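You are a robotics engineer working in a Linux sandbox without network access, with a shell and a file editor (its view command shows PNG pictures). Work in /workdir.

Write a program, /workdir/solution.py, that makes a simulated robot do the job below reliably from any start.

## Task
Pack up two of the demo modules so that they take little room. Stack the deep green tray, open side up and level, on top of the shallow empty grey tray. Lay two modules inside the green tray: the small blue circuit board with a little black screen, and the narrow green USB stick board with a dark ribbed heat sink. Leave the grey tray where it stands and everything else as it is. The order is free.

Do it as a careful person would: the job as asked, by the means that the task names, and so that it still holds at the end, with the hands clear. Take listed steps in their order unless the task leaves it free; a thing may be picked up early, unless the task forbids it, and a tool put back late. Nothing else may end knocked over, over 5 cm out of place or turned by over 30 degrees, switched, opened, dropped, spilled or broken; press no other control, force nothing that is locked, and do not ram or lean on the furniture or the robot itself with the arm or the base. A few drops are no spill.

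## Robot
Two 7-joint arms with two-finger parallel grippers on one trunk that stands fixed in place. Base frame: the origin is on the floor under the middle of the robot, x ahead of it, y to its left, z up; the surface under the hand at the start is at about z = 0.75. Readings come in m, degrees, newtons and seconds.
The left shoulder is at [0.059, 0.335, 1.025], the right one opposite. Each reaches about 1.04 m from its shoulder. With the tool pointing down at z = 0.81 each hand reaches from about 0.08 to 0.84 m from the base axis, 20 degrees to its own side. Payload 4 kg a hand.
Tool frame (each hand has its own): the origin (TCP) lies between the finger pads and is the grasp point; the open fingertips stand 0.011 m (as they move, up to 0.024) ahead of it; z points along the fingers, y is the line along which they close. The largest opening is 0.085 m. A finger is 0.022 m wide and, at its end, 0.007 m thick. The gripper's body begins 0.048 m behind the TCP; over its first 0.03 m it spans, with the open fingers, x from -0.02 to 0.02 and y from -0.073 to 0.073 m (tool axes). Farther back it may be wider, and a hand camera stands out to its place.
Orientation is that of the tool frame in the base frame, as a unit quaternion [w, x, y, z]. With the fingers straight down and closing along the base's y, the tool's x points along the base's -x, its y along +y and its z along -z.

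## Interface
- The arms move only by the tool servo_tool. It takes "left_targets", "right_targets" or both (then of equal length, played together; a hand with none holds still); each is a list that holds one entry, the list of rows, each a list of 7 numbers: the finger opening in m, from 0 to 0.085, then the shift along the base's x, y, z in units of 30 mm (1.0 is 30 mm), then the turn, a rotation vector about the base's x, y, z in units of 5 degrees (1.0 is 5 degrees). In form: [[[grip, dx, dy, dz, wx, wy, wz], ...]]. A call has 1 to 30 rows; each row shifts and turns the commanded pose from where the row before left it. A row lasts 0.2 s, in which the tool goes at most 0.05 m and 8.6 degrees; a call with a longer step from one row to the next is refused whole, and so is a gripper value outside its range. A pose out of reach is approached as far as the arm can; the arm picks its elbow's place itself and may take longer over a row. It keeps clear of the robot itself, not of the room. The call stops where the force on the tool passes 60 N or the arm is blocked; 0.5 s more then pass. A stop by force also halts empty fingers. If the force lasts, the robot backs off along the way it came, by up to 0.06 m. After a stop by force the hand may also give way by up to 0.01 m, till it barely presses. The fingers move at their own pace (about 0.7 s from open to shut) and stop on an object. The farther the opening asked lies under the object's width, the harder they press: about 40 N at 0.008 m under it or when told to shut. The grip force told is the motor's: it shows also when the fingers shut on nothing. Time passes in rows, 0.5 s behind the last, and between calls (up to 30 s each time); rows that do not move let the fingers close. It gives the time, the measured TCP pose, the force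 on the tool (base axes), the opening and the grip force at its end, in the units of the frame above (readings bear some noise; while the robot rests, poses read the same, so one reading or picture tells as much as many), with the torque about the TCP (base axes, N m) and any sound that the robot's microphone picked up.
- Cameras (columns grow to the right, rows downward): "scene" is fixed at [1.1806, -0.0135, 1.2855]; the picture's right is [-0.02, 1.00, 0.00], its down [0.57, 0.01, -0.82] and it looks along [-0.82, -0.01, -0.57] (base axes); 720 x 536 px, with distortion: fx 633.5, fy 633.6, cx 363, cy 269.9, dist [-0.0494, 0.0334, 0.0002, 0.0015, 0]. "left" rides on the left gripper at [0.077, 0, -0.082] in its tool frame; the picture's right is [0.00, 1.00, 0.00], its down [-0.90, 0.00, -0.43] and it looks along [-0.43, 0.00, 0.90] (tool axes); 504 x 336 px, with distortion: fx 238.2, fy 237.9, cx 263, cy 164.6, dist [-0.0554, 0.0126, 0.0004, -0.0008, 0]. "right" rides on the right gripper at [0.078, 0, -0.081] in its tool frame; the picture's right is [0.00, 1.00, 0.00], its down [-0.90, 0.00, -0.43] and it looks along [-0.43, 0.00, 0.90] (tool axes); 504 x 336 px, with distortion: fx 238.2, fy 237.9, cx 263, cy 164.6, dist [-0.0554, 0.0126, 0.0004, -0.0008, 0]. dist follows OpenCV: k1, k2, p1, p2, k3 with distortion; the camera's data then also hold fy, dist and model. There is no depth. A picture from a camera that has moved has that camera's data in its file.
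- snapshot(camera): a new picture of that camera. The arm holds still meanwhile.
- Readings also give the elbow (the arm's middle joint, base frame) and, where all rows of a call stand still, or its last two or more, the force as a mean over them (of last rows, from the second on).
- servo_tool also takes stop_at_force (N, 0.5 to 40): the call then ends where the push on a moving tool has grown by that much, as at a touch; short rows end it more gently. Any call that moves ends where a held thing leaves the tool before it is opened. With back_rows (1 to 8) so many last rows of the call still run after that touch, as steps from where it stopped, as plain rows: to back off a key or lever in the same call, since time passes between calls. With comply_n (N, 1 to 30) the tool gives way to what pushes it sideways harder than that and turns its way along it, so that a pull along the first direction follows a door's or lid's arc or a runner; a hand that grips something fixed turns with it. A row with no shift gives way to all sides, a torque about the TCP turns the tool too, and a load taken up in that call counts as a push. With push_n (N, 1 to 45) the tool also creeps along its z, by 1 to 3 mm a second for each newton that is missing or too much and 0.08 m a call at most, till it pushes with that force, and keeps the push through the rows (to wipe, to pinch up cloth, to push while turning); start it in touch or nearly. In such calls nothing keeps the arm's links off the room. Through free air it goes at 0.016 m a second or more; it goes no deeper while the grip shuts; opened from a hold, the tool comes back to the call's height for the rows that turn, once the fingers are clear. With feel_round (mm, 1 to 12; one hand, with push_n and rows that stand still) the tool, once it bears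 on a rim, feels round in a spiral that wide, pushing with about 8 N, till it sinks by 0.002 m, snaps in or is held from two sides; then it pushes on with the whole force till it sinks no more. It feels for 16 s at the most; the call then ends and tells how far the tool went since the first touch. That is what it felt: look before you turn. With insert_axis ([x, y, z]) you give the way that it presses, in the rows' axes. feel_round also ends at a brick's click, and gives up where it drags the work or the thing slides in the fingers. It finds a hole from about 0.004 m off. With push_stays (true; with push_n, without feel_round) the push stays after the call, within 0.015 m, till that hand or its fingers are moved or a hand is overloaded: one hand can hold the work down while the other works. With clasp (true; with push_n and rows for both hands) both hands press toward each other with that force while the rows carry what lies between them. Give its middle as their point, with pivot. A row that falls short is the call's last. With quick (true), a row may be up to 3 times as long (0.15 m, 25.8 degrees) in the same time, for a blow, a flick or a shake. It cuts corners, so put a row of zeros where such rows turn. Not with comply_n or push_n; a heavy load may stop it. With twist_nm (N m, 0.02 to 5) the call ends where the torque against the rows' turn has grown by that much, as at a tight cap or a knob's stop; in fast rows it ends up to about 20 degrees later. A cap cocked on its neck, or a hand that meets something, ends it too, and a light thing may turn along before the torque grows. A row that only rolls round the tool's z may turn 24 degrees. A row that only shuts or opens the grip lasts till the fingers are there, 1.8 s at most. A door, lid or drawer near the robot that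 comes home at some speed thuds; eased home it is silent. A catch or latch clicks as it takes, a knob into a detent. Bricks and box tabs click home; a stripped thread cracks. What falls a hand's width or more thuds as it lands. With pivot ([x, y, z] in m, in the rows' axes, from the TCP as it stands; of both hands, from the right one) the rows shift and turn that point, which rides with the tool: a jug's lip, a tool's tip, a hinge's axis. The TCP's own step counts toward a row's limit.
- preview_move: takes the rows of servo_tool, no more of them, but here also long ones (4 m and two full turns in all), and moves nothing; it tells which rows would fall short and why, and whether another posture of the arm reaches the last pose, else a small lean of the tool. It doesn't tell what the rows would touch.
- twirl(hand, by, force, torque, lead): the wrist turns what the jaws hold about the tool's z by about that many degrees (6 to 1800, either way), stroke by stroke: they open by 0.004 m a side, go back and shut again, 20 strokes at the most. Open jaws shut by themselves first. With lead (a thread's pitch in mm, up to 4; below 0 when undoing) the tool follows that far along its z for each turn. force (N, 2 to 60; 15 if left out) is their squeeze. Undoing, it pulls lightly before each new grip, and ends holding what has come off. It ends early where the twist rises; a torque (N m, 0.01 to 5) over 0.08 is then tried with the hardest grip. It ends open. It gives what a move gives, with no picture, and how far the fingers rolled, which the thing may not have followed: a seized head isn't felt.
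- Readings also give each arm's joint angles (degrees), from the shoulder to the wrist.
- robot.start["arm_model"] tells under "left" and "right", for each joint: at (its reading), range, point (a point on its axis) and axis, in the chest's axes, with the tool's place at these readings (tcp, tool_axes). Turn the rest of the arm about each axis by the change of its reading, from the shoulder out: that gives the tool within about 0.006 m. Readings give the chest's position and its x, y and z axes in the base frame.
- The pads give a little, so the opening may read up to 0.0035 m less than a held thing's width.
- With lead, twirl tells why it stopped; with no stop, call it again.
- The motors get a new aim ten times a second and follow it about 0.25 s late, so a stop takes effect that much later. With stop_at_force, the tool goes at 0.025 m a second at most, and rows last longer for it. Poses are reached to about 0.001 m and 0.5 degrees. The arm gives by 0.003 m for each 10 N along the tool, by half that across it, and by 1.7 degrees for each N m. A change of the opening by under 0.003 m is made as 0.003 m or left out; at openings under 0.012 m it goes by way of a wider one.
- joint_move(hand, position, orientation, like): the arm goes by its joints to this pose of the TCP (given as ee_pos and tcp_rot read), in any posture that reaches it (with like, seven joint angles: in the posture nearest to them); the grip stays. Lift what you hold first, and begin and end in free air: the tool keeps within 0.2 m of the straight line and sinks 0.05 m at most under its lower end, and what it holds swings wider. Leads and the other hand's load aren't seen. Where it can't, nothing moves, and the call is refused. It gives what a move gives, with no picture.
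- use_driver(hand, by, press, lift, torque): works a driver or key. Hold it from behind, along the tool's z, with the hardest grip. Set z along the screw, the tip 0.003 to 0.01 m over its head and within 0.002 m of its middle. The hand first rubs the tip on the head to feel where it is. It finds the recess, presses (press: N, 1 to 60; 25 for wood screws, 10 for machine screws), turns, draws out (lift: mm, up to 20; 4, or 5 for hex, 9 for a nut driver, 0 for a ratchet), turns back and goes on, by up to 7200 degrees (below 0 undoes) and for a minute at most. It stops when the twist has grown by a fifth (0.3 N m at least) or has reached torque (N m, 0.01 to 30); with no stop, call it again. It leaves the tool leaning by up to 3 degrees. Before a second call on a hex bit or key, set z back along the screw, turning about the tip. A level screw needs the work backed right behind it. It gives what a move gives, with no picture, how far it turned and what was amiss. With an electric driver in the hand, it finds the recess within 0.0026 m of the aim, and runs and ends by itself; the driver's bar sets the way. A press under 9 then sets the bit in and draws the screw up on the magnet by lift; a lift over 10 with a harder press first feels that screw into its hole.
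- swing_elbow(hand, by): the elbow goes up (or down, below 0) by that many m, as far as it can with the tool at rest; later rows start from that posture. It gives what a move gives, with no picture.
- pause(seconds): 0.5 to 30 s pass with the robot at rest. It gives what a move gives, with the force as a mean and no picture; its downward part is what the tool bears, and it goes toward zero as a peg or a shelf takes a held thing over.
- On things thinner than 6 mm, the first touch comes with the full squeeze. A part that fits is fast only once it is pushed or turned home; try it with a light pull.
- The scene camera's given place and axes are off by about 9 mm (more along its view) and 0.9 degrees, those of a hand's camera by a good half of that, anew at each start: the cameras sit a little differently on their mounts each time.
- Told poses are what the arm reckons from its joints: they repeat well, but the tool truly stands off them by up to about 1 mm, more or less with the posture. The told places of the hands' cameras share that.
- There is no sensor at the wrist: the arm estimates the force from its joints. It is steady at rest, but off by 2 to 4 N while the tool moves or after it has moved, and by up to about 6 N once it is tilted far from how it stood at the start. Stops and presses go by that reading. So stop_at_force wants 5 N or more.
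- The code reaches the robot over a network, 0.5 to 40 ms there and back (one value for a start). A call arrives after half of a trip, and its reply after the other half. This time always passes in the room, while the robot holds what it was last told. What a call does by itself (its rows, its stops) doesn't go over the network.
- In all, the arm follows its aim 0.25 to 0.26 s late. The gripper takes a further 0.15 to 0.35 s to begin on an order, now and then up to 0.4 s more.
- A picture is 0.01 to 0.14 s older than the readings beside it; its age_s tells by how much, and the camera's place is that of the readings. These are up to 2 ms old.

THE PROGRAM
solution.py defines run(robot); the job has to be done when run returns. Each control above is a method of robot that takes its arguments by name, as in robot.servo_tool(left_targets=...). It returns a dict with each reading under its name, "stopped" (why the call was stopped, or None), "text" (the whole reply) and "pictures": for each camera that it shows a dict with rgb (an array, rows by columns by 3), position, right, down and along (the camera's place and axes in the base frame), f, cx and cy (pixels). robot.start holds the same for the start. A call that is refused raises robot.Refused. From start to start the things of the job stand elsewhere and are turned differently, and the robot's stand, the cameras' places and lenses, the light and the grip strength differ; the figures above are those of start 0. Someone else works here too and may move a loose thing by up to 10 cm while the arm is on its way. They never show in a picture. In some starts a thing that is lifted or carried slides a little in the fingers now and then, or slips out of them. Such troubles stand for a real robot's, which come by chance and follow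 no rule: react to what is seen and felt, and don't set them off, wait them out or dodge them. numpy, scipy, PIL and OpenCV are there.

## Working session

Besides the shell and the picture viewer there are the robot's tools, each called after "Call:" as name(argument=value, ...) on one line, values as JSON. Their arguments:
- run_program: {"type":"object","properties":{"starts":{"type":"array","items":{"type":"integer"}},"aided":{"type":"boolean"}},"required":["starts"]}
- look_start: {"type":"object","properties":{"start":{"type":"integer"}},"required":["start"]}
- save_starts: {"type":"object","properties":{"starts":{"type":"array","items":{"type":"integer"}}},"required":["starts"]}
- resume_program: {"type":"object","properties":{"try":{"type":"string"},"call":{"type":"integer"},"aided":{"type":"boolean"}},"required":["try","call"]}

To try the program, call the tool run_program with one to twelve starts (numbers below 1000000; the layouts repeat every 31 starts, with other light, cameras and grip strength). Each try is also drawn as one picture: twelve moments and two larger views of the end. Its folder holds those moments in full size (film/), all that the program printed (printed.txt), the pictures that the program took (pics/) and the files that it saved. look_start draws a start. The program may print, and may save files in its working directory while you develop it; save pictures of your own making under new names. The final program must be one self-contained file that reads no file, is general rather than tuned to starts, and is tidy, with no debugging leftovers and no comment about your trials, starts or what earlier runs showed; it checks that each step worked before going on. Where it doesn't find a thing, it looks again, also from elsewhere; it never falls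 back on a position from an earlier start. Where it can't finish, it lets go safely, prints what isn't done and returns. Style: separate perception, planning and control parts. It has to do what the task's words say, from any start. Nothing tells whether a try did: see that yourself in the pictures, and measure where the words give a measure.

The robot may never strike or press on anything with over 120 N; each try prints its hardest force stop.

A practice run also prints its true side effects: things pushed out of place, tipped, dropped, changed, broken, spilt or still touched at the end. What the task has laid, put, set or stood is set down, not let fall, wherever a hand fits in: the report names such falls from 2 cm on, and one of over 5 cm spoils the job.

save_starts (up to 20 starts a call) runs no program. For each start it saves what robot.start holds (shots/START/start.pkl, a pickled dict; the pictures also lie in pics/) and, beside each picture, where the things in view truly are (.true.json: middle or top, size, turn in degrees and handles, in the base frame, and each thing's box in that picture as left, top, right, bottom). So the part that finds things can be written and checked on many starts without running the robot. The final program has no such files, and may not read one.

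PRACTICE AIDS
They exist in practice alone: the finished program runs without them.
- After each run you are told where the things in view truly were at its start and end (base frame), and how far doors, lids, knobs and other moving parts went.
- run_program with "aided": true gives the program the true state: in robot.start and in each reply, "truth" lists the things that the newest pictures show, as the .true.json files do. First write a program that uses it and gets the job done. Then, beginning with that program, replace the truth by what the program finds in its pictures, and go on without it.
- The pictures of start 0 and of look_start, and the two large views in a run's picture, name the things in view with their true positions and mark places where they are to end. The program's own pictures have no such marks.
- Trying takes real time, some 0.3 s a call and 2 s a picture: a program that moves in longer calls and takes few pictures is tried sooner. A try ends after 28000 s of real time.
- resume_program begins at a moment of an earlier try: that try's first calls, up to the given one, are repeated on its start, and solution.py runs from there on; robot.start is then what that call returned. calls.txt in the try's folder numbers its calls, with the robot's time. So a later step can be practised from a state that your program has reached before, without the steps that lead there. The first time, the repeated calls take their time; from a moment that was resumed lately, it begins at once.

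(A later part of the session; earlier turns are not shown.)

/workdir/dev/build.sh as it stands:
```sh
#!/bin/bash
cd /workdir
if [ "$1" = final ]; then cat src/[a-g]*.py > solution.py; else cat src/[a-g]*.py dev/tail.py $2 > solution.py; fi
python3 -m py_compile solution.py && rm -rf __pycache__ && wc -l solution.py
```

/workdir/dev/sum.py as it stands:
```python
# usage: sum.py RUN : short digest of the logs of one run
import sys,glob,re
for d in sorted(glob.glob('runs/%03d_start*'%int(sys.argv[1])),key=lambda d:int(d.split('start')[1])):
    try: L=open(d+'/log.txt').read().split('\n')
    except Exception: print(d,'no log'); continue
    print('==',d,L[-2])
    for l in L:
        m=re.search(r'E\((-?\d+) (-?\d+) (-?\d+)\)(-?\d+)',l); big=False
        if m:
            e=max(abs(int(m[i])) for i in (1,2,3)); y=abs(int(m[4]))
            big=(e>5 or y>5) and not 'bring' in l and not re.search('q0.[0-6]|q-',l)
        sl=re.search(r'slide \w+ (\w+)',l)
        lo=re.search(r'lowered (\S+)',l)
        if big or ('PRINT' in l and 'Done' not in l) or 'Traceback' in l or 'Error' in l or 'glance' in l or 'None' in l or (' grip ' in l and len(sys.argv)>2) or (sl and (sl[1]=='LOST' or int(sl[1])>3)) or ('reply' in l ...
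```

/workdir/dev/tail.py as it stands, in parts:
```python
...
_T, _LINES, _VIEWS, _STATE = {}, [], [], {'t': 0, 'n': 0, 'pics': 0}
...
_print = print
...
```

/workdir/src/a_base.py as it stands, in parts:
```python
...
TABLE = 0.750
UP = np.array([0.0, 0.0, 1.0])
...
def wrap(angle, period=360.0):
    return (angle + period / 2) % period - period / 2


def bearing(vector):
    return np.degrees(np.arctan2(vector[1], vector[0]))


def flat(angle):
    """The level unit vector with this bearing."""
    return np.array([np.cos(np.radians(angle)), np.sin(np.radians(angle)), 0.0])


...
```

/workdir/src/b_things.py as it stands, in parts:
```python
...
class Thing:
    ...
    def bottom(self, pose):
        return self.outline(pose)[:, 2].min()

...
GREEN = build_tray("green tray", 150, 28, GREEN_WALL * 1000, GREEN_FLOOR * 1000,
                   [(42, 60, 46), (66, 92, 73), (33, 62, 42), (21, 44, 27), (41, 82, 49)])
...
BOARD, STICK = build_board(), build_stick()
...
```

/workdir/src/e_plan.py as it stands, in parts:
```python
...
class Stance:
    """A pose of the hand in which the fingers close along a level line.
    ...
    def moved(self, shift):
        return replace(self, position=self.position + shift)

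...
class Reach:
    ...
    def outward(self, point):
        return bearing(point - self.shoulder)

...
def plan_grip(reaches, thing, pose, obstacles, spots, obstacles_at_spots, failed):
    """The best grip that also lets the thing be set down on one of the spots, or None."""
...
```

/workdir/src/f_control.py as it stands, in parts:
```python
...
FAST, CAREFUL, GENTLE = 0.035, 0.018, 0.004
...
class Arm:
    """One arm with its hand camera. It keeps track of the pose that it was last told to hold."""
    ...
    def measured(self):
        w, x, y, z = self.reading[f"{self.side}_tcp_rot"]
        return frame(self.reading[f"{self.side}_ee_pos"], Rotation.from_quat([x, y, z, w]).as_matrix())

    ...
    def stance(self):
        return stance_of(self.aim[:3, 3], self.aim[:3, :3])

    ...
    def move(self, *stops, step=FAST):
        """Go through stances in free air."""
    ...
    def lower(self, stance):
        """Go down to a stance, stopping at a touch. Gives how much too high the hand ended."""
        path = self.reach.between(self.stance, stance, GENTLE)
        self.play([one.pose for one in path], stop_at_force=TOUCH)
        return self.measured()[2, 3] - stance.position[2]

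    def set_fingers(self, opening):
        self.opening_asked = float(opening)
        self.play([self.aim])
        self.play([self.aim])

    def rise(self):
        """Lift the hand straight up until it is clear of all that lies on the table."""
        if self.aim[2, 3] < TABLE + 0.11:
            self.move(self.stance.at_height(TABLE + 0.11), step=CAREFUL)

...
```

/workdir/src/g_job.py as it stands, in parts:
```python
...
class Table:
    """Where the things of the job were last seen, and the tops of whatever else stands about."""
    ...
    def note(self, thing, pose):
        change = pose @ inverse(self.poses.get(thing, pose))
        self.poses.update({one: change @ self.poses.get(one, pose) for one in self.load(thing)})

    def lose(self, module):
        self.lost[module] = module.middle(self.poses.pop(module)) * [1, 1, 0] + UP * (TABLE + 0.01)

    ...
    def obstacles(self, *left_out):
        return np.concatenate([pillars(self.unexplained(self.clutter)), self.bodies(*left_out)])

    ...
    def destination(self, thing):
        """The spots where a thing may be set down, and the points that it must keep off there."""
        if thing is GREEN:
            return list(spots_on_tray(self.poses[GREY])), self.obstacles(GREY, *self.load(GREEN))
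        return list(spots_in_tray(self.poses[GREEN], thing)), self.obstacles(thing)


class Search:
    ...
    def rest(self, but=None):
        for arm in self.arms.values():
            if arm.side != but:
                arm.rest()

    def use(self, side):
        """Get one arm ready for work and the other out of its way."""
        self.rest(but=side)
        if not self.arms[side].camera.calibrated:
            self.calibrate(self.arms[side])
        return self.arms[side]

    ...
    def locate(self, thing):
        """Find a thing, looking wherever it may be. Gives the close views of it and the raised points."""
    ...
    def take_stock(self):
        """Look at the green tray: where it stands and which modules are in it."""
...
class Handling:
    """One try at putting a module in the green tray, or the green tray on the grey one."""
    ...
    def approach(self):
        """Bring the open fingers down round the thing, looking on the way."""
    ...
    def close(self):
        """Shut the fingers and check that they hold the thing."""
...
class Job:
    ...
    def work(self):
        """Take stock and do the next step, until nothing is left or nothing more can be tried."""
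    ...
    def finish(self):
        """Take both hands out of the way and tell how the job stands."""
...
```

Call:
run_program(starts=[30,25,28,13,8,11], aided=true)

```text
start 30: the program ran to its end; ended at 191 s after 152 calls; force stops 0; side effects: none; picture: runs/013_start30/film.png
truly, at the start (base frame, m): green dice tray middle [0.578, 0.316, 0.764], turned 84.0 degrees; grey plate tray middle [0.827, 0.139, 0.756], turned -172.0 degrees; blue signer board middle [0.722, 0.663, 0.759], turned -123.0 degrees; green dice tray top [0.578, 0.316, 0.752], turned 174.0 degrees; green stick miner middle [0.397, 0.62, 0.758], turned 45.0 degrees; laminated guide board middle [0.444, 0.84, 0.752], turned -135.0 degrees; cased miner middle [0.709, 0.762, 0.772], turned -120.0 degrees; cased miner fan middle [0.719, 0.782, 0.784], turned to 0.0 degrees (shut 0.0, open 360.0); grey node computer middle [0.526, 0.94, 0.772], turned -137.0 degrees; oblong blank backup plate middle [0.765, 0.626, 0.753], turned -172.0 degrees; orange opening pick middle [0.764, 0.546, 0.751], turned -139.0 degrees; clear usb dongle middle [0.767, 0.588, 0.755], turned 114.0 degrees
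truly, at the end (base frame, m): green dice tray middle [0.83, 0.139, 0.776], turned 8.0 degrees; blue signer board middle [0.808, 0.113, 0.772], turned 96.0 degrees; green dice tray top [0.83, 0.139, 0.764], turned 98.0 degrees; green stick miner middle [0.86, 0.132, 0.772], turned 7.0 degrees
truly, parts that move: cased miner fan turns from 0 (shut) to 360 (open) degrees: 0 at the start, 0 to 0 on the way, 0 at the end; touchscreen wallet side button slides from 0 (shut) to 0 (open) mm: -0 at the start, -0 to -0 on the way, -0 at the end; wallet on key slides from 0 (shut) to 1 (open) mm: -0 at the start, -0 to -0 on the way, -0 at the end; wallet f key slides from 0 (shut) to 1 (open) mm: -0 at the start, -0 to -0 on the way, -0 at the end; bare miner board fan turns from 0 (shut) to 360 (open) degrees: 0 at the start, 0 to 0 on the way, 0 at the end; wallet ok key slides from 0 (shut) to 1 (open) mm: -0 at the start, -0 to -0 on the way, -0 at the end; signer select button slides from 0 (shut) to 0 (open) mm: -0 at the start, -0 to -0 on the way, -0 at the end; cased miner reset button slides from 0 (shut) to 1 (open) mm: -0 at the start, -0 to -0 on the way, -0 at the end
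Done: both modules lie in the green tray, which stands on the grey tray.

start 25: the program ran to its end; ended at 221 s after 185 calls; force stops 0; side effects: none; picture: runs/013_start25/film.png
truly, at the start (base frame, m): green dice tray middle [0.625, -0.003, 0.764], turned 78.0 degrees; grey plate tray middle [0.619, -0.29, 0.756], turned -145.0 degrees; blue signer board middle [0.892, 0.058, 0.759], turned 92.0 degrees; green dice tray top [0.625, -0.003, 0.752], turned 168.0 degrees; green stick miner middle [0.669, 0.208, 0.758], turned 0.0 degrees; round power plug middle [0.859, -0.235, 0.755], turned 90.0 degrees
truly, at the end (base frame, m): green dice tray middle [0.621, -0.291, 0.776], turned 126.0 degrees; grey plate tray middle [0.619, -0.29, 0.756], turned -145.0 degrees; blue signer board middle [0.643, -0.275, 0.772], turned 125.0 degrees; green dice tray top [0.621, -0.291, 0.764], turned -144.0 degrees; green stick miner middle [0.595, -0.292, 0.772], turned 40.0 degrees; grey signer memory card middle [0.659, -0.298, 0.768], turned 35.0 degrees; spray bottle middle [0.56, -0.775, 0.885], turned -90.0 degrees
truly, parts that move: cased miner fan turns from 0 (shut) to 360 (open) degrees: 0 at the start, 0 to 0 on the way, 0 at the end; wallet on key slides from 0 (shut) to 1 (open) mm: -0 at the start, -0 to -0 on the way, -0 at the end; wallet ok key slides from 0 (shut) to 1 (open) mm: -0 at the start, -0 to -0 on the way, -0 at the end; bare miner board fan turns from 0 (shut) to 360 (open) degrees: 0 at the start, 0 to 0 on the way, 0 at the end; touchscreen wallet side button slides from 0 (shut) to 0 (open) mm: -0 at the start, -0 to -0 on the way, -0 at the end; signer select button slides from 0 (shut) to 0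 (open) mm: -0 at the start, -0 to -0 on the way, -0 at the end; cased miner reset button slides from 0 (shut) to 1 (open) mm: -0 at the start, -0 to -0 on the way, -0 at the end; cased miner page button slides from 0 (shut) to 1 (open) mm: -0 at the start, -0 to -0 on the way, -0 at the end
Setback: the USB stick board is not where it was.
Done: both modules lie in the green tray, which stands on the grey tray.

start 28: the program ran to its end; ended at 192 s after 157 calls; force stops 0; side effects: none; picture: runs/013_start28/film.png
truly, at the start (base frame, m): green dice tray middle [0.717, 0.04, 0.764], turned 84.0 degrees; grey plate tray middle [0.642, -0.247, 0.756], turned -127.0 degrees; blue signer board middle [0.973, 0.238, 0.759], turned -71.0 degrees; green dice tray top [0.717, 0.04, 0.752], turned 174.0 degrees; green stick miner middle [0.669, 0.208, 0.758], turned 0.0 degrees; black touchscreen wallet middle [0.866, -0.137, 0.756], turned -169.0 degrees; round power plug middle [0.859, -0.235, 0.755], turned 90.0 degrees; orange opening pick middle [0.877, -0.104, 0.751], turned 176.0 degrees; laminated guide board middle [0.857, 0.33, 0.752], turned 180.0 degrees
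truly, at the end (base frame, m): green dice tray middle [0.642, -0.242, 0.776], turned 53.0 degrees; grey plate tray middle [0.642, -0.247, 0.756], turned -127.0 degrees; blue signer board middle [0.659, -0.258, 0.772], turned -127.0 degrees; green dice tray top [0.642, -0.242, 0.764], turned 143.0 degrees; green stick miner middle [0.613, -0.233, 0.772], turned -39.0 degrees; spray bottle trigger middle [0.56, -0.738, 0.975], turned to -0.0 degrees (shut 0.0, open 20.0); spray bottle middle [0.56, -0.775, 0.885], turned -90.0 degrees
truly, parts that move: spray bottle trigger turns from 0 (shut) to 20 (open) degrees: -0 at the start, -0 to -0 on the way, -0 at the end; centre punch tip slides from 0 (shut) to 12 (open) mm: -0 at the start, -0 to -0 on the way, -0 at the end; cased miner fan turns from 0 (shut) to 360 (open) degrees: 0 at the start, 0 to 0 on the way, 0 at the end; touchscreen wallet side button slides from 0 (shut) to 0 (open) mm: -0 at the start, -0 to -0 on the way, -0 at the end; signer select button slides from 0 (shut) to 0 (open) mm: -0 at the start, -0 to -0 on the way, -0 at the end; bare miner board fan turns from 0 (shut) to 360 (open) degrees: 0 at the start, 0 to 0 on the way, 0 at the end; signer c key slides from 0 (shut) to 0 (open) mm: -0 at the start, -0 to -0 on the way, -0 at the end; signer b key slides from 0 (shut) to 0 (open) mm: -0 at the start, -0 to -0 on the way, -0 at the end
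Done: both modules lie in the green tray, which stands on the grey tray.

start 13: the program ran to its end; ended at 196 s after 156 calls; force stops 0; side effects: none; picture: runs/013_start13/film.png
truly, at the start (base frame, m): green dice tray middle [0.689, -0.015, 0.764], turned 50.0 degrees; grey plate tray middle [0.726, -0.267, 0.756], turned -87.0 degrees; blue signer board middle [0.866, 0.129, 0.759], turned 74.0 degrees; green dice tray top [0.689, -0.015, 0.752], turned 140.0 degrees; green stick miner middle [0.669, 0.158, 0.758], turned 0.0 degrees; laminated guide board middle [0.857, 0.28, 0.752], turned 180.0 degrees; black touchscreen wallet middle [0.866, -0.187, 0.756], turned -169.0 degrees; round power plug middle [0.86, -0.285, 0.755], turned 90.0 degrees; orange opening pick middle [0.877, -0.154, 0.751], turned 176.0 degrees
truly, at the end (base frame, m): green dice tray middle [0.726, -0.267, 0.776], turned 4.0 degrees; blue signer board middle [0.723, -0.24, 0.772], turned 3.0 degrees; green dice tray top [0.726, -0.267, 0.764], turned 94.0 degrees; green stick miner middle [0.72, -0.295, 0.772], turned -87.0 degrees
truly, parts that move: cased miner fan turns from 0 (shut) to 360 (open) degrees: 0 at the start, 0 to 0 on the way, 0 at the end; touchscreen wallet side button slides from 0 (shut) to 0 (open) mm: -0 at the start, -0 to -0 on the way, -0 at the end; centre punch tip slides from 0 (shut) to 12 (open) mm: -0 at the start, -0 to -0 on the way, -0 at the end; bare miner board fan turns from 0 (shut) to 360 (open) degrees: 0 at the start, 0 to 0 on the way, 0 at the end; signer select button slides from 0 (shut) to 0 (open) mm: -0 at the start, -0 to -0 on the way, -0 at the end; cased miner reset button slides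 from 0 (shut) to 1 (open) mm: -0 at the start, -0 to -0 on the way, -0 at the end; cased miner page button slides from 0 (shut) to 1 (open) mm: -0 at the start, -0 to -0 on the way, -0 at the end; signer b key slides from 0 (shut) to 0 (open) mm: -0 at the start, -0 to -0 on the way, -0 at the end
Done: both modules lie in the green tray, which stands on the grey tray.

start 8: the program ran to its end; ended at 233 s after 189 calls; force stops 0; side effects: none; picture: runs/013_start8/film.png
truly, at the start (base frame, m): green dice tray middle [0.557, 0.036, 0.764], turned 4.0 degrees; grey plate tray middle [0.553, -0.264, 0.756], turned 6.0 degrees; blue signer board middle [0.855, 0.216, 0.759], turned -108.0 degrees; green dice tray top [0.557, 0.036, 0.752], turned 94.0 degrees; green stick miner middle [0.669, 0.258, 0.758], turned 0.0 degrees; laminated guide board middle [0.857, 0.38, 0.752], turned 180.0 degrees; round power plug middle [0.859, -0.185, 0.755], turned 90.0 degrees; black touchscreen wallet middle [0.866, -0.087, 0.756], turned -169.0 degrees
truly, at the end (base frame, m): green dice tray middle [0.554, -0.26, 0.776], turned 8.0 degrees; blue signer board middle [0.576, -0.256, 0.772], turned -82.0 degrees; green dice tray top [0.554, -0.26, 0.764], turned 98.0 degrees; green stick miner middle [0.526, -0.274, 0.772], turned 8.0 degrees; signer select button middle [0.579, -0.279, 0.782], slid to -0.0 (shut 0.0, open 0.0); signer c key middle [0.566, -0.234, 0.78], slid to -0.0 (shut 0.0, open 0.0); signer b key middle [0.573, -0.233, 0.78], slid to -0.0 (shut 0.0, open 0.0); signer a key middle [0.579, -0.232, 0.78], slid to -0.0 (shut 0.0, open 0.0); grey signer memory card middle [0.572, -0.228, 0.768], turned -172.0 degrees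; spray bottle middle [0.56, -0.725, 0.885], turned -90.0 degrees
truly, parts that move: centre punch tip slides from 0 (shut) to 12 (open) mm: -0 at the start, -0 to -0 on the way, -0 at the end; cased miner fan turns from 0 (shut) to 360 (open) degrees: 0 at the start, 0 to 0 on the way, 0 at the end; signer select button slides from 0 (shut) to 0 (open) mm: -0 at the start, -0 to -0 on the way, -0 at the end; touchscreen wallet side button slides from 0 (shut) to 0 (open) mm: -0 at the start, -0 to -0 on the way, -0 at the end; cased miner reset button slides from 0 (shut) to 1 (open) mm: -0 at the start, -0 to -0 on the way, -0 at the end; signer c key slides from 0 (shut) to 0 (open) mm: -0 at the start, -0 to -0 on the way, -0 at the end; signer b key slides from 0 (shut) to 0 (open) mm: -0 at the start, -0 to -0 on the way, -0 at the end; signer a key slides from 0 (shut) to 0 (open) mm: -0 at the start, -0 to -0 on the way, -0 at the end
Setback: the USB stick board is not where it was.
Done: both modules lie in the green tray, which stands on the grey tray.

start 11: the program ran to its end; ended at 186 s after 157 calls; force stops 0; side effects: none; picture: runs/013_start11/film.png
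truly, at the start (base frame, m): green dice tray middle [0.643, 0.049, 0.764], turned -110.0 degrees; grey plate tray middle [0.581, -0.248, 0.756], turned 150.0 degrees; blue signer board middle [0.824, 0.22, 0.759], turned -105.0 degrees; green dice tray top [0.643, 0.049, 0.752], turned -20.0 degrees; green stick miner middle [0.669, 0.258, 0.758], turned 0.0 degrees; laminated guide board middle [0.857, 0.38, 0.752], turned 180.0 degrees; round power plug middle [0.859, -0.185, 0.755], turned 90.0 degrees; black touchscreen wallet middle [0.866, -0.087, 0.756], turned -169.0 degrees; orange opening pick middle [0.877, -0.054, 0.751], turned 176.0 degrees
truly, at the end (base frame, m): green dice tray middle [0.582, -0.246, 0.776], turned -119.0 degrees; grey plate tray middle [0.581, -0.248, 0.756], turned 150.0 degrees; blue signer board middle [0.605, -0.256, 0.772], turned -119.0 degrees; green dice tray top [0.582, -0.246, 0.764], turned -29.0 degrees; green stick miner middle [0.555, -0.24, 0.772], turned -34.0 degrees; spray bottle middle [0.56, -0.725, 0.885], turned -90.0 degrees
truly, parts that move: cased miner fan turns from 0 (shut) to 360 (open) degrees: 0 at the start, 0 to 0 on the way, 0 at the end; signer select button slides from 0 (shut) to 0 (open) mm: -0 at the start, -0 to -0 on the way, -0 at the end; wallet on key slides from 0 (shut) to 1 (open) mm: -0 at the start, -0 to -0 on the way, -0 at the end; wallet ok key slides from 0 (shut) to 1 (open) mm: -0 at the start, -0 to -0 on the way, -0 at the end; bare miner board fan turns from 0 (shut) to 360 (open) degrees: 0 at the start, 0 to 0 on the way, 0 at the end; touchscreen wallet side button slides from 0 (shut) to 0 (open) mm: -0 at the start, -0 to -0 on the way, -0 at the end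; cased miner page button slides from 0 (shut) to 1 (open) mm: -0 at the start, -0 to -0 on the way, -0 at the end; signer b key slides from 0 (shut) to 0 (open) mm: -0 at the start, -0 to -0 on the way, -0 at the end
Done: both modules lie in the green tray, which stands on the grey tray.
```

```bash
cd /workdir; python3 dev/sum.py 13 g
```

```text
== runs/013_start8 189 233.5 END pics 77
 28  44.5  grip left (854 216 777) h-18 t20 w66 o85 sq0 gap20 
 73  91.3  grip left (671 240 777) h270 t0 w26 o44 sq0 gap20 
 78 100.0 PRINT Setback: the USB stick board is not where it was.
105 123.7  grip left (728 273 777) h318 t0 w26 o44 sq0 gap20 [4s]
153 185.0  grip left (551 108 782) h4 t5 w3 o25 sq0 gap15 
== runs/013_start11 157 185.9 END pics 63
 28  38.7  grip left (823 221 777) h-15 t15 w66 o85 sq0 gap20 
 73  85.2  grip left (671 242 777) h270 t0 w26 o44 sq0 gap20 
 90 108.3    slide stick 5 (616 53 769) y69 l3 E(1 1 -2)4 T90
123 146.1  grip right (575 75 781) h70 t0 w3 o25 sq0 gap9 
== runs/013_start13 156 196.3 END pics 62
 31  53.3  grip left (866 131 778) h344 t25 w66 o85 sq0 gap20 
 76  98.6  grip right (672 136 779) h85 t20 w26 o46 sq6 gap20 [4s]
122 156.9  grip right (632 31 781) h49 t0 w3 o25 sq0 gap7 
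== runs/013_start25 185 220.6 END pics 76
 28  44.8  grip left (890 59 778) h352 t35 w66 o85 sq7 gap11 
 73  91.2  grip left (671 190 777) h270 t0 w26 o44 sq0 gap20 
 78  98.8 PRINT Setback: the USB stick board is not where it was.
103 121.0  grip left (696 242 777) h268 t0 w26 o44 sq0 gap20 
151 183.4  grip right (610 -75 781) h348 t0 w3 o25 sq0 gap16 
154 188.0    fit confirm green q0.91 s0.68 d7 (621 -9 764) y78 l0 E(-4 -6 -0)-0 T0
== runs/013_start28 157 191.7 END pics 63
 28  43.9  grip left (970 234 777) h19 t50 w66 o80 sq0 gap5 
 73  94.1  grip left (670 188 777) h270 t0 w26 o44 sq0 gap20 
123 153.6  grip right (644 46 781) h84 t0 w3 o25 sq0 gap8 
== runs/013_start30 152 191.1 END pics 61
 28  41.9  grip left (714 648 778) h48 t5 w29 o51 sq10 gap8 
 73  94.4  grip left (412 610 777) h315 t0 w26 o44 sq0 gap20 
118 149.5  grip left (569 244 783) h354 t15 w3 o25 sq0 gap7 
```

```bash
cd /workdir; cat > dev/x_side.py <<'E'

def _run(robot):
    job = Job(robot); s = job.search; t = job.table
    s.rest(); s.take_stock(); s.locate(BOARD)
    grip = plan_grip([a.reach for a in s.arms.values()], BOARD, t.poses[BOARD], t.obstacles(BOARD), *t.destination(BOARD), [])
    arm = s.use(grip.reach.side)
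    h = Handling(arm, t, BOARD, grip, []); h.approach(); h.close()
    arm.move(arm.stance.moved(UP * 0.06), step=CAREFUL)
    g = t.poses[GREEN]
    yaw = min((bearing(g[:3, 0]) + 90 * k for k in range(4)), key=lambda y: abs(wrap(y - arm.reach.outward(g[:3, 3]))))
    st = Stance(g[:3, 3] + UP * 0.09 + 0.025 * flat(yaw), yaw, grip.stance.tilt - 72)
    arm.move(st, step=CAREFUL)
    down = st.moved(UP * (TABLE + 0.002 - BOARD.bottom(st.pose @ h.held)))
    arm.lower(down); arm.set_fingers(0.08); t.note(BOARD, arm.aim @ h.held); t.lose(BOARD); arm.rise()
    job.work(); job.finish()
E
dev/build.sh dev dev/x_side.py
```

```text
1644 solution.py
```

Call:
run_program(starts=[16], aided=true)

```text
start 16: the program ran to its end; ended at 262 s after 202 calls; force stops 0; side effects: none; picture: runs/014_start16/film.png
truly, at the start (base frame, m): green dice tray middle [0.588, -0.058, 0.764], turned 120.0 degrees; grey plate tray middle [0.659, -0.309, 0.756], turned -108.0 degrees; blue signer board middle [0.924, 0.179, 0.759], turned -63.0 degrees; green dice tray top [0.588, -0.058, 0.752], turned -150.0 degrees; green stick miner middle [0.619, 0.158, 0.758], turned 0.0 degrees; black touchscreen wallet middle [0.816, -0.187, 0.756], turned -169.0 degrees; orange opening pick middle [0.827, -0.154, 0.751], turned 176.0 degrees; round power plug middle [0.809, -0.285, 0.755], turned 90.0 degrees; laminated guide board middle [0.807, 0.28, 0.752], turned 180.0 degrees
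truly, at the end (base frame, m): green dice tray middle [0.657, -0.31, 0.776], turned 73.0 degrees; grey plate tray middle [0.659, -0.309, 0.756], turned -108.0 degrees; blue signer board middle [0.669, -0.276, 0.772], turned 164.0 degrees; green dice tray top [0.657, -0.31, 0.764], turned 163.0 degrees; green stick miner middle [0.656, -0.339, 0.772], turned 73.0 degrees; spray bottle trigger middle [0.51, -0.788, 0.975], turned to -0.0 degrees (shut 0.0, open 20.0)
truly, parts that move: spray bottle trigger turns from 0 (shut) to 20 (open) degrees: -0 at the start, -0 to -0 on the way, -0 at the end; cased miner fan turns from 0 (shut) to 360 (open) degrees: 0 at the start, 0 to 0 on the way, 0 at the end; wallet on key slides from 0 (shut) to 1 (open) mm: -0 at the start, -0 to -0 on the way, -0 at the end; wallet ok key slides from 0 (shut) to 1 (open) mm: -0 at the start, -0 to -0 on the way, -0 at the end; touchscreen wallet side button slides from 0 (shut) to 0 (open) mm: -0 at the start, -0 to -0 on the way, -0 at the end; wallet down key slides from 0 (shut) to 1 (open) mm: -0 at the start, -0 to -0 on the way, -0 at the end; bare miner board fan turns from 0 (shut) to 360 (open) degrees: 0 at the start, 0 to 0 on the way, 0 at the end; cased miner reset button slides from 0 (shut) to 1 (open) mm: -0 at the start, -0 to -0 on the way, -0 at the end
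Done: both modules lie in the green tray, which stands on the grey tray.
```

```bash
cd /workdir; sed -n 8,45p runs/014_start16/log.txt | cut -c1-140; python3 dev/vl.py 14 3 0.9 42p 50 60
```

```text
 21  44.7    measure 1 board q0.96 s0.97 (927 177 758) y-63 l0 E(3 -2 -1)-0 T0
 31  51.0    measure 6 board q0.94 s0.97 (927 177 758) y-63 l0 E(3 -2 -1)-0 T0
 31  51.0  grip left (923 175 777) h27 t45 w66 o85 sq0 gap13 
 34  56.3    fit confirm board q0.95 s0.96 d1 (926 178 758) y-64 l0 E(2 -1 -1)-1 T0
 36  57.7    fit confirm board q0.94 s0.95 d0 (926 178 758) y-63 l0 E(2 -1 -1)-0 T0
 38  60.6   lowered 0.1 F[-1.2, 2.9, -1.6] 
 39  60.6    fit confirm board q0.94 s0.94 d1 (926 178 758) y-64 l0 E(2 -1 -1)-1 T0
 41  62.5   fingers 56 -> 65.5 
 42  62.5    fit close board q0.91 s0.90 d2 (927 177 758) y-63 l0 E(3 -1 -1)-0 T0
 45  74.5    reply stopped in row 22 (left hand): the force on the tool changed by as much as was asked; the commanded pose now lies on the 
 45  74.5   lowered 20.7 F[-2.5, 2.9, 2.9] 
 47  76.3   fingers 80 -> 80.8 
 49  79.8    reply None ['left hand out of reach, approached as far as the arm can: row 4 (row 4: joint 6 at its end (1 is at the shoulder);
 50  80.6    reply None ['left hand out of reach, approached as far as the arm can: row 1 (row 1: joint 6 at its end (1 is at the shoulder);
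 52  86.0  inspect green (586 -58 764)
 54  90.1    measure 1 green q0.96 s1.00 (587 -58 764) y30 l0 E(-2 1 0)0 T0
 64  95.9    measure 6 green q0.96 s1.00 (586 -58 764) y30 l0 E(-3 1 0)0 T0
 64  95.9    measure 6 board q0.96 s0.95 (503 20 758) y-149 l0 E(-1 -0 0)-0 T0
 64  95.9    measure 6 stick q0.79 s0.78 (618 157 758) y89 l0 E(-1 -1 0)-1 T90
 64  95.9    measure 6 stick q0.79 s0.78 (618 157 758) y89 l0 E(-1 -1 0)-1 T90
 64  95.9 TRANSFER board
 64  95.9  inspect board (503 20 758)
 66 102.3    measure 1 board q0.96 s0.97 (502 20 758) y-149 l0 E(-2 -0 0)-0 T0
 76 108.0    measure 6 board q0.96 s0.97 (502 20 758) y-149 l0 E(-2 -0 0)-0 T0
 76 108.0  grip left (502 20 775) h-59 t0 w66 o85 sq0 gap20 
 80 120.9    fit confirm board q0.95 s0.93 d3 (505 18 758) y-149 l0 E(1 -2 0)-0 T0
 82 122.3    fit confirm board q0.94 s0.91 d0 (505 18 758) y-149 l0 E(1 -2 -0)-0 T0
 84 125.3   lowered -0.4 F[-3.5, 0.1, 2.4] 
 85 125.3    fit confirm board q0.92 s0.89 d0 (505 18 758) y-149 l0 E(1 -2 -0)-0 T0
 87 127.2   fingers 56 -> 65.5 
 88 127.2    fit close board q0.92 s0.82 d1 (505 18 758) y-150 l0 E(1 -2 -0)-1 T0
 88 127.2  route 2 level 37 to (574 -36 777) h301 t0 
 90 130.5    slide board 0 (505 19 795) y-150 l0 E(1 -1 0)-1 T0
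 90 130.5    fit bring green q0.97 s0.11 d3 (588 -60 764) y30 l0 E(-1 -1 -0)-0 T0
 90 130.5  route 2 level 37 to (574 -36 777) h301 t-0 
 92 134.7    slide board 0 (574 -35 795) y-150 l0 E(1 -2 0)-1 T0
 92 134.7    fit bring green q0.92 s0.70 d8 (584 -51 764) y31 l0 E(-5 8 -0)1 T0
 94 138.7    reply stopped in row 10 (left hand): the force on the tool changed by as much as was asked; the commanded pose now lies on the 
```

View /workdir/runs/014_start16/film.png

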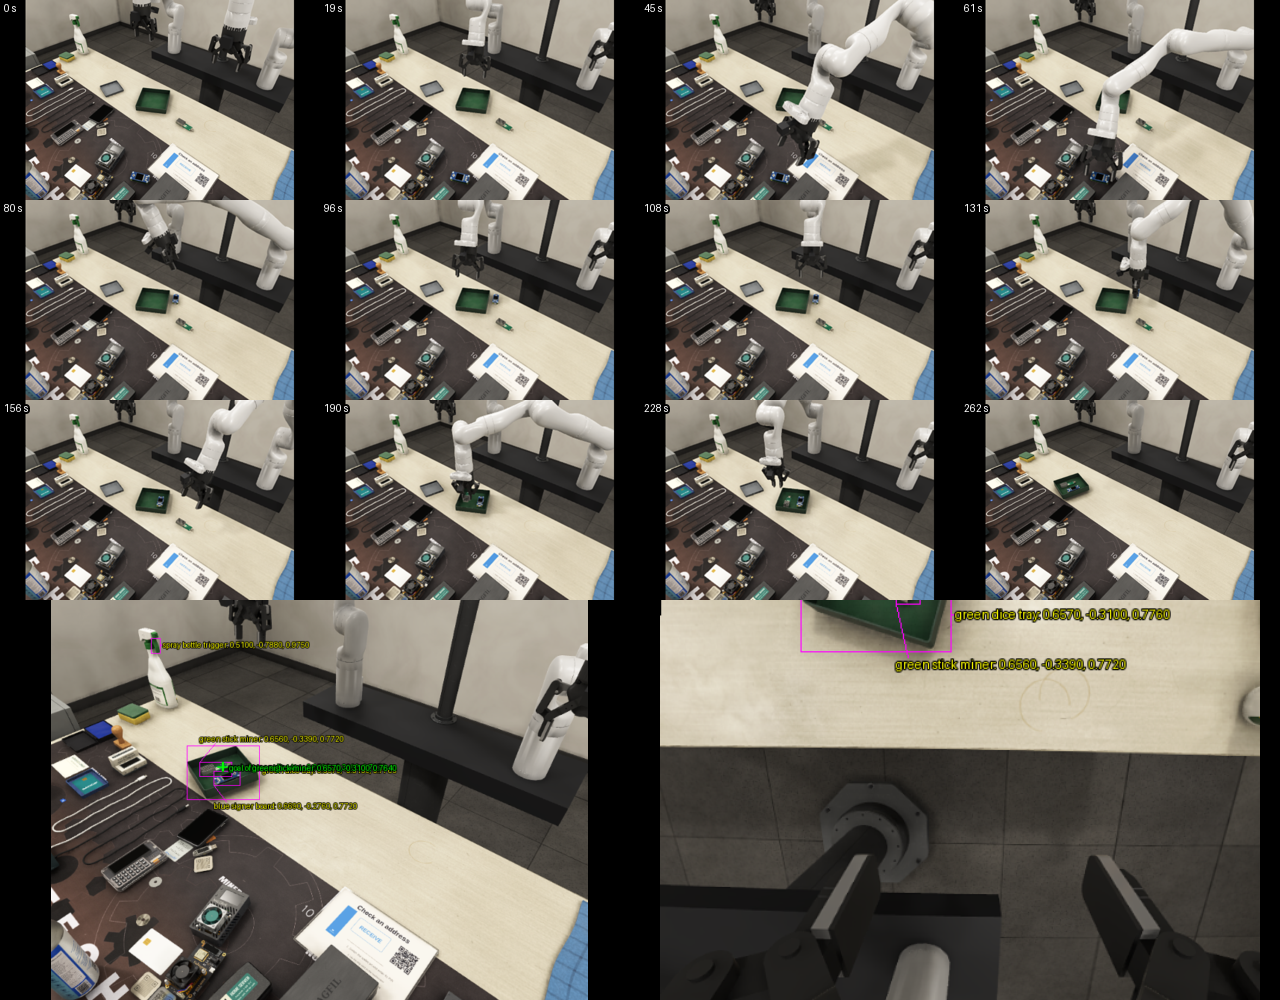

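```bash
cd /workdir; sed -n 40,55p runs/014_start16/calls.txt | cut -c1-260; python3 dev/vl.py 14 2 1.2 92 92p
```

```text
40 61.8 s servo_tool
41 62.5 s servo_tool
42 62.5 s snapshot
43 64.1 s servo_tool
44 69.4 s servo_tool
45 74.5 s servo_tool
46 75.6 s servo_tool
47 76.3 s servo_tool
48 77.8 s servo_tool
49 79.8 s servo_tool
50 80.6 s servo_tool
51 85.1 s joint_move
52 86.0 s servo_tool
53 90.1 s servo_tool
54 90.2 s snapshot
55 91.2 s servo_tool
```

```bash
cd /workdir; cat > dev/x_side.py <<'E'

def _run(robot):
    arm = Arm(robot, 'left'); arm.opening_asked = 0.056
    def rep(r): _print([(t['centre'], t['tilt']) for t in r.get('truth') or [] if t['name'] == 'blue signer board'], arm.measured()[:3, 3].round(3))
    rep(robot.snapshot(camera='left'))
    arm.set_fingers(0.085); rep(robot.snapshot(camera='left'))
    arm.rise(); rep(robot.snapshot(camera='left')); rep(robot.snapshot(camera='scene'))
    _STATE['job'] = type('J', (), {'table': Table()})
E
dev/build.sh dev dev/x_side.py
```

```text
1637 solution.py
```

Call:
resume_program(try="014_start16", call=45, aided=true)

```text
start 16: the program crashed; ended at 74 s after 0 calls; force stops 0; side effects: signer tipped; signer is still touched; picture: runs/015_start16/film.png
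truly, at the start (base frame, m): green dice tray middle [0.588, -0.058, 0.764], turned 120.0 degrees; grey plate tray middle [0.659, -0.309, 0.756], turned -108.0 degrees; blue signer board middle [0.924, 0.179, 0.759], turned -63.0 degrees; green dice tray top [0.588, -0.058, 0.752], turned -150.0 degrees; green stick miner middle [0.619, 0.158, 0.758], turned 0.0 degrees; black touchscreen wallet middle [0.816, -0.187, 0.756], turned -169.0 degrees; orange opening pick middle [0.827, -0.154, 0.751], turned 176.0 degrees; round power plug middle [0.809, -0.285, 0.755], turned 90.0 degrees; laminated guide board middle [0.807, 0.28, 0.752], turned 180.0 degrees
truly, at the end (base frame, m): green dice tray middle [0.588, -0.058, 0.764], turned 120.0 degrees; grey plate tray middle [0.659, -0.309, 0.756], turned -108.0 degrees; blue signer board middle [0.524, -0.005, 0.791], turned -150.0 degrees; green dice tray top [0.588, -0.058, 0.752], turned -150.0 degrees; green stick miner middle [0.619, 0.158, 0.758], turned 0.0 degrees; orange opening pick middle [0.827, -0.154, 0.751], turned 176.0 degrees; black touchscreen wallet middle [0.816, -0.187, 0.756], turned -169.0 degrees; clear usb dongle middle [0.858, -0.127, 0.755], turned 68.0 degrees; oblong blank backup plate middle [0.883, -0.098, 0.753], turned 143.0 degrees; round power plug middle [0.809, -0.285, 0.755], turned 90.0 degrees; spray bottle trigger middle [0.51, -0.788, 0.975], turned to -0.0 degrees (shut 0.0, open 20.0); handwritten note card middle [0.895, -0.179, 0.751], turned -176.0 degrees; laminated guide board middle [0.807, 0.28, 0.752], turned 180.0 degrees; cased miner middle [0.94, 0.038, 0.772], turned -165.0 degrees; cased miner fan middle [0.961, 0.044, 0.784], turned to 0.0 degrees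 (shut 0.0, open 360.0)
truly, parts that move: spray bottle trigger turns from 0 (shut) to 20 (open) degrees: -0 at the start, -0 to -0 on the way, -0 at the end; cased miner fan turns from 0 (shut) to 360 (open) degrees: 0 at the start, 0 to 0 on the way, 0 at the end; wallet on key slides from 0 (shut) to 1 (open) mm: -0 at the start, -0 to -0 on the way, -0 at the end; wallet ok key slides from 0 (shut) to 1 (open) mm: -0 at the start, -0 to -0 on the way, -0 at the end; wallet down key slides from 0 (shut) to 1 (open) mm: -0 at the start, -0 to -0 on the way, -0 at the end; bare miner board fan turns from 0 (shut) to 360 (open) degrees: 0 at the start, 0 to 0 on the way, 0 at the end
Traceback (most recent call last):
  File "solution.py", line 1623, in run
    try: _run(_Proxy(robot))
         ~~~~^^^^^^^^^^^^^^^
  File "solution.py", line 1632, in _run
    arm = Arm(robot, 'left'); arm.opening_asked = 0.056
  File "solution.py", line 989, in __init__
    self.camera = Camera(robot.start["pictures"][side])
                         ~~~~~~~~~~~~~~~~~~~~~~~^^^^^^
KeyError: 'left'

Traceback (most recent call last):
  File "solution.py", line 1629, in run
    pickle.dump(dict(views=_VIEWS, clutter=_STATE['job'].table.clutter), open('log.pkl', 'wb'))
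                                           ~~~~~~^^^^^^^
KeyError: 'job'
```

```bash
cd /workdir; cat > dev/x_side.py <<'E'

def _run(robot):
    job = Job(robot); s = job.search; t = job.table
    s.rest(); s.take_stock(); s.locate(BOARD)
    grip = plan_grip([a.reach for a in s.arms.values()], BOARD, t.poses[BOARD], t.obstacles(BOARD), *t.destination(BOARD), [])
    arm = s.use(grip.reach.side)
    h = Handling(arm, t, BOARD, grip, []); h.approach(); h.close()
    arm.move(arm.stance.moved(UP * 0.06), step=CAREFUL)
    g = t.poses[GREEN]
    st = Stance(g[:3, 3] + UP * 0.09 + 0.02 * flat(-145), -145, grip.stance.tilt - 72)
    arm.move(st, step=CAREFUL)
    down = st.moved(UP * (TABLE + 0.002 - BOARD.bottom(st.pose @ h.held)))
    arm.lower(down); arm.set_fingers(0.08); t.note(BOARD, arm.aim @ h.held); t.lose(BOARD); arm.rise()
    job.work(); job.finish()
E
dev/build.sh dev dev/x_side.py
```

```text
1643 solution.py
```

Call:
run_program(starts=[16], aided=true)

```text
start 16: the program ran to its end; ended at 630 s after 406 calls; force stops 0; side effects: signer tipped; picture: runs/016_start16/film.png
truly, at the start (base frame, m): green dice tray middle [0.588, -0.058, 0.764], turned 120.0 degrees; grey plate tray middle [0.659, -0.309, 0.756], turned -108.0 degrees; blue signer board middle [0.924, 0.179, 0.759], turned -63.0 degrees; green dice tray top [0.588, -0.058, 0.752], turned -150.0 degrees; green stick miner middle [0.619, 0.158, 0.758], turned 0.0 degrees; black touchscreen wallet middle [0.816, -0.187, 0.756], turned -169.0 degrees; orange opening pick middle [0.827, -0.154, 0.751], turned 176.0 degrees; round power plug middle [0.809, -0.285, 0.755], turned 90.0 degrees; laminated guide board middle [0.807, 0.28, 0.752], turned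 180.0 degrees
truly, at the end (base frame, m): green dice tray middle [0.663, -0.31, 0.776], turned 162.0 degrees; blue signer board middle [0.661, -0.316, 0.779], turned 167.0 degrees; green dice tray top [0.663, -0.31, 0.764], turned -108.0 degrees; green stick miner middle [0.631, -0.351, 0.777], turned -84.0 degrees; spray bottle trigger middle [0.509, -0.788, 0.975], turned to -0.0 degrees (shut 0.0, open 20.0)
truly, parts that move: spray bottle trigger turns from 0 (shut) to 20 (open) degrees: -0 at the start, -0 to -0 on the way, -0 at the end; cased miner fan turns from 0 (shut) to 360 (open) degrees: 0 at the start, 0 to 0 on the way, 0 at the end; wallet on key slides from 0 (shut) to 1 (open) mm: -0 at the start, -0 to -0 on the way, -0 at the end; wallet ok key slides from 0 (shut) to 1 (open) mm: -0 at the start, -0 to -0 on the way, -0 at the end; touchscreen wallet side button slides from 0 (shut) to 0 (open) mm: -0 at the start, -0 to -0 on the way, -0 at the end; wallet down key slides from 0 (shut) to 1 (open) mm: -0 at the start, -0 to -0 on the way, -0 at the end; bare miner board fan turns from 0 (shut) to 360 (open) degrees: 0 at the start, 0 to 0 on the way, 0 at the end; cased miner reset button slides from 0 (shut) to 1 (open) mm: -0 at the start, -0 to -0 on the way, -0 at the end
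Setback: the blue board is nowhere to be seen.
Setback: the USB stick board is not where it was.
Setback: the USB stick board is nowhere to be seen.
Done: both modules lie in the green tray, which stands on the grey tray.
```

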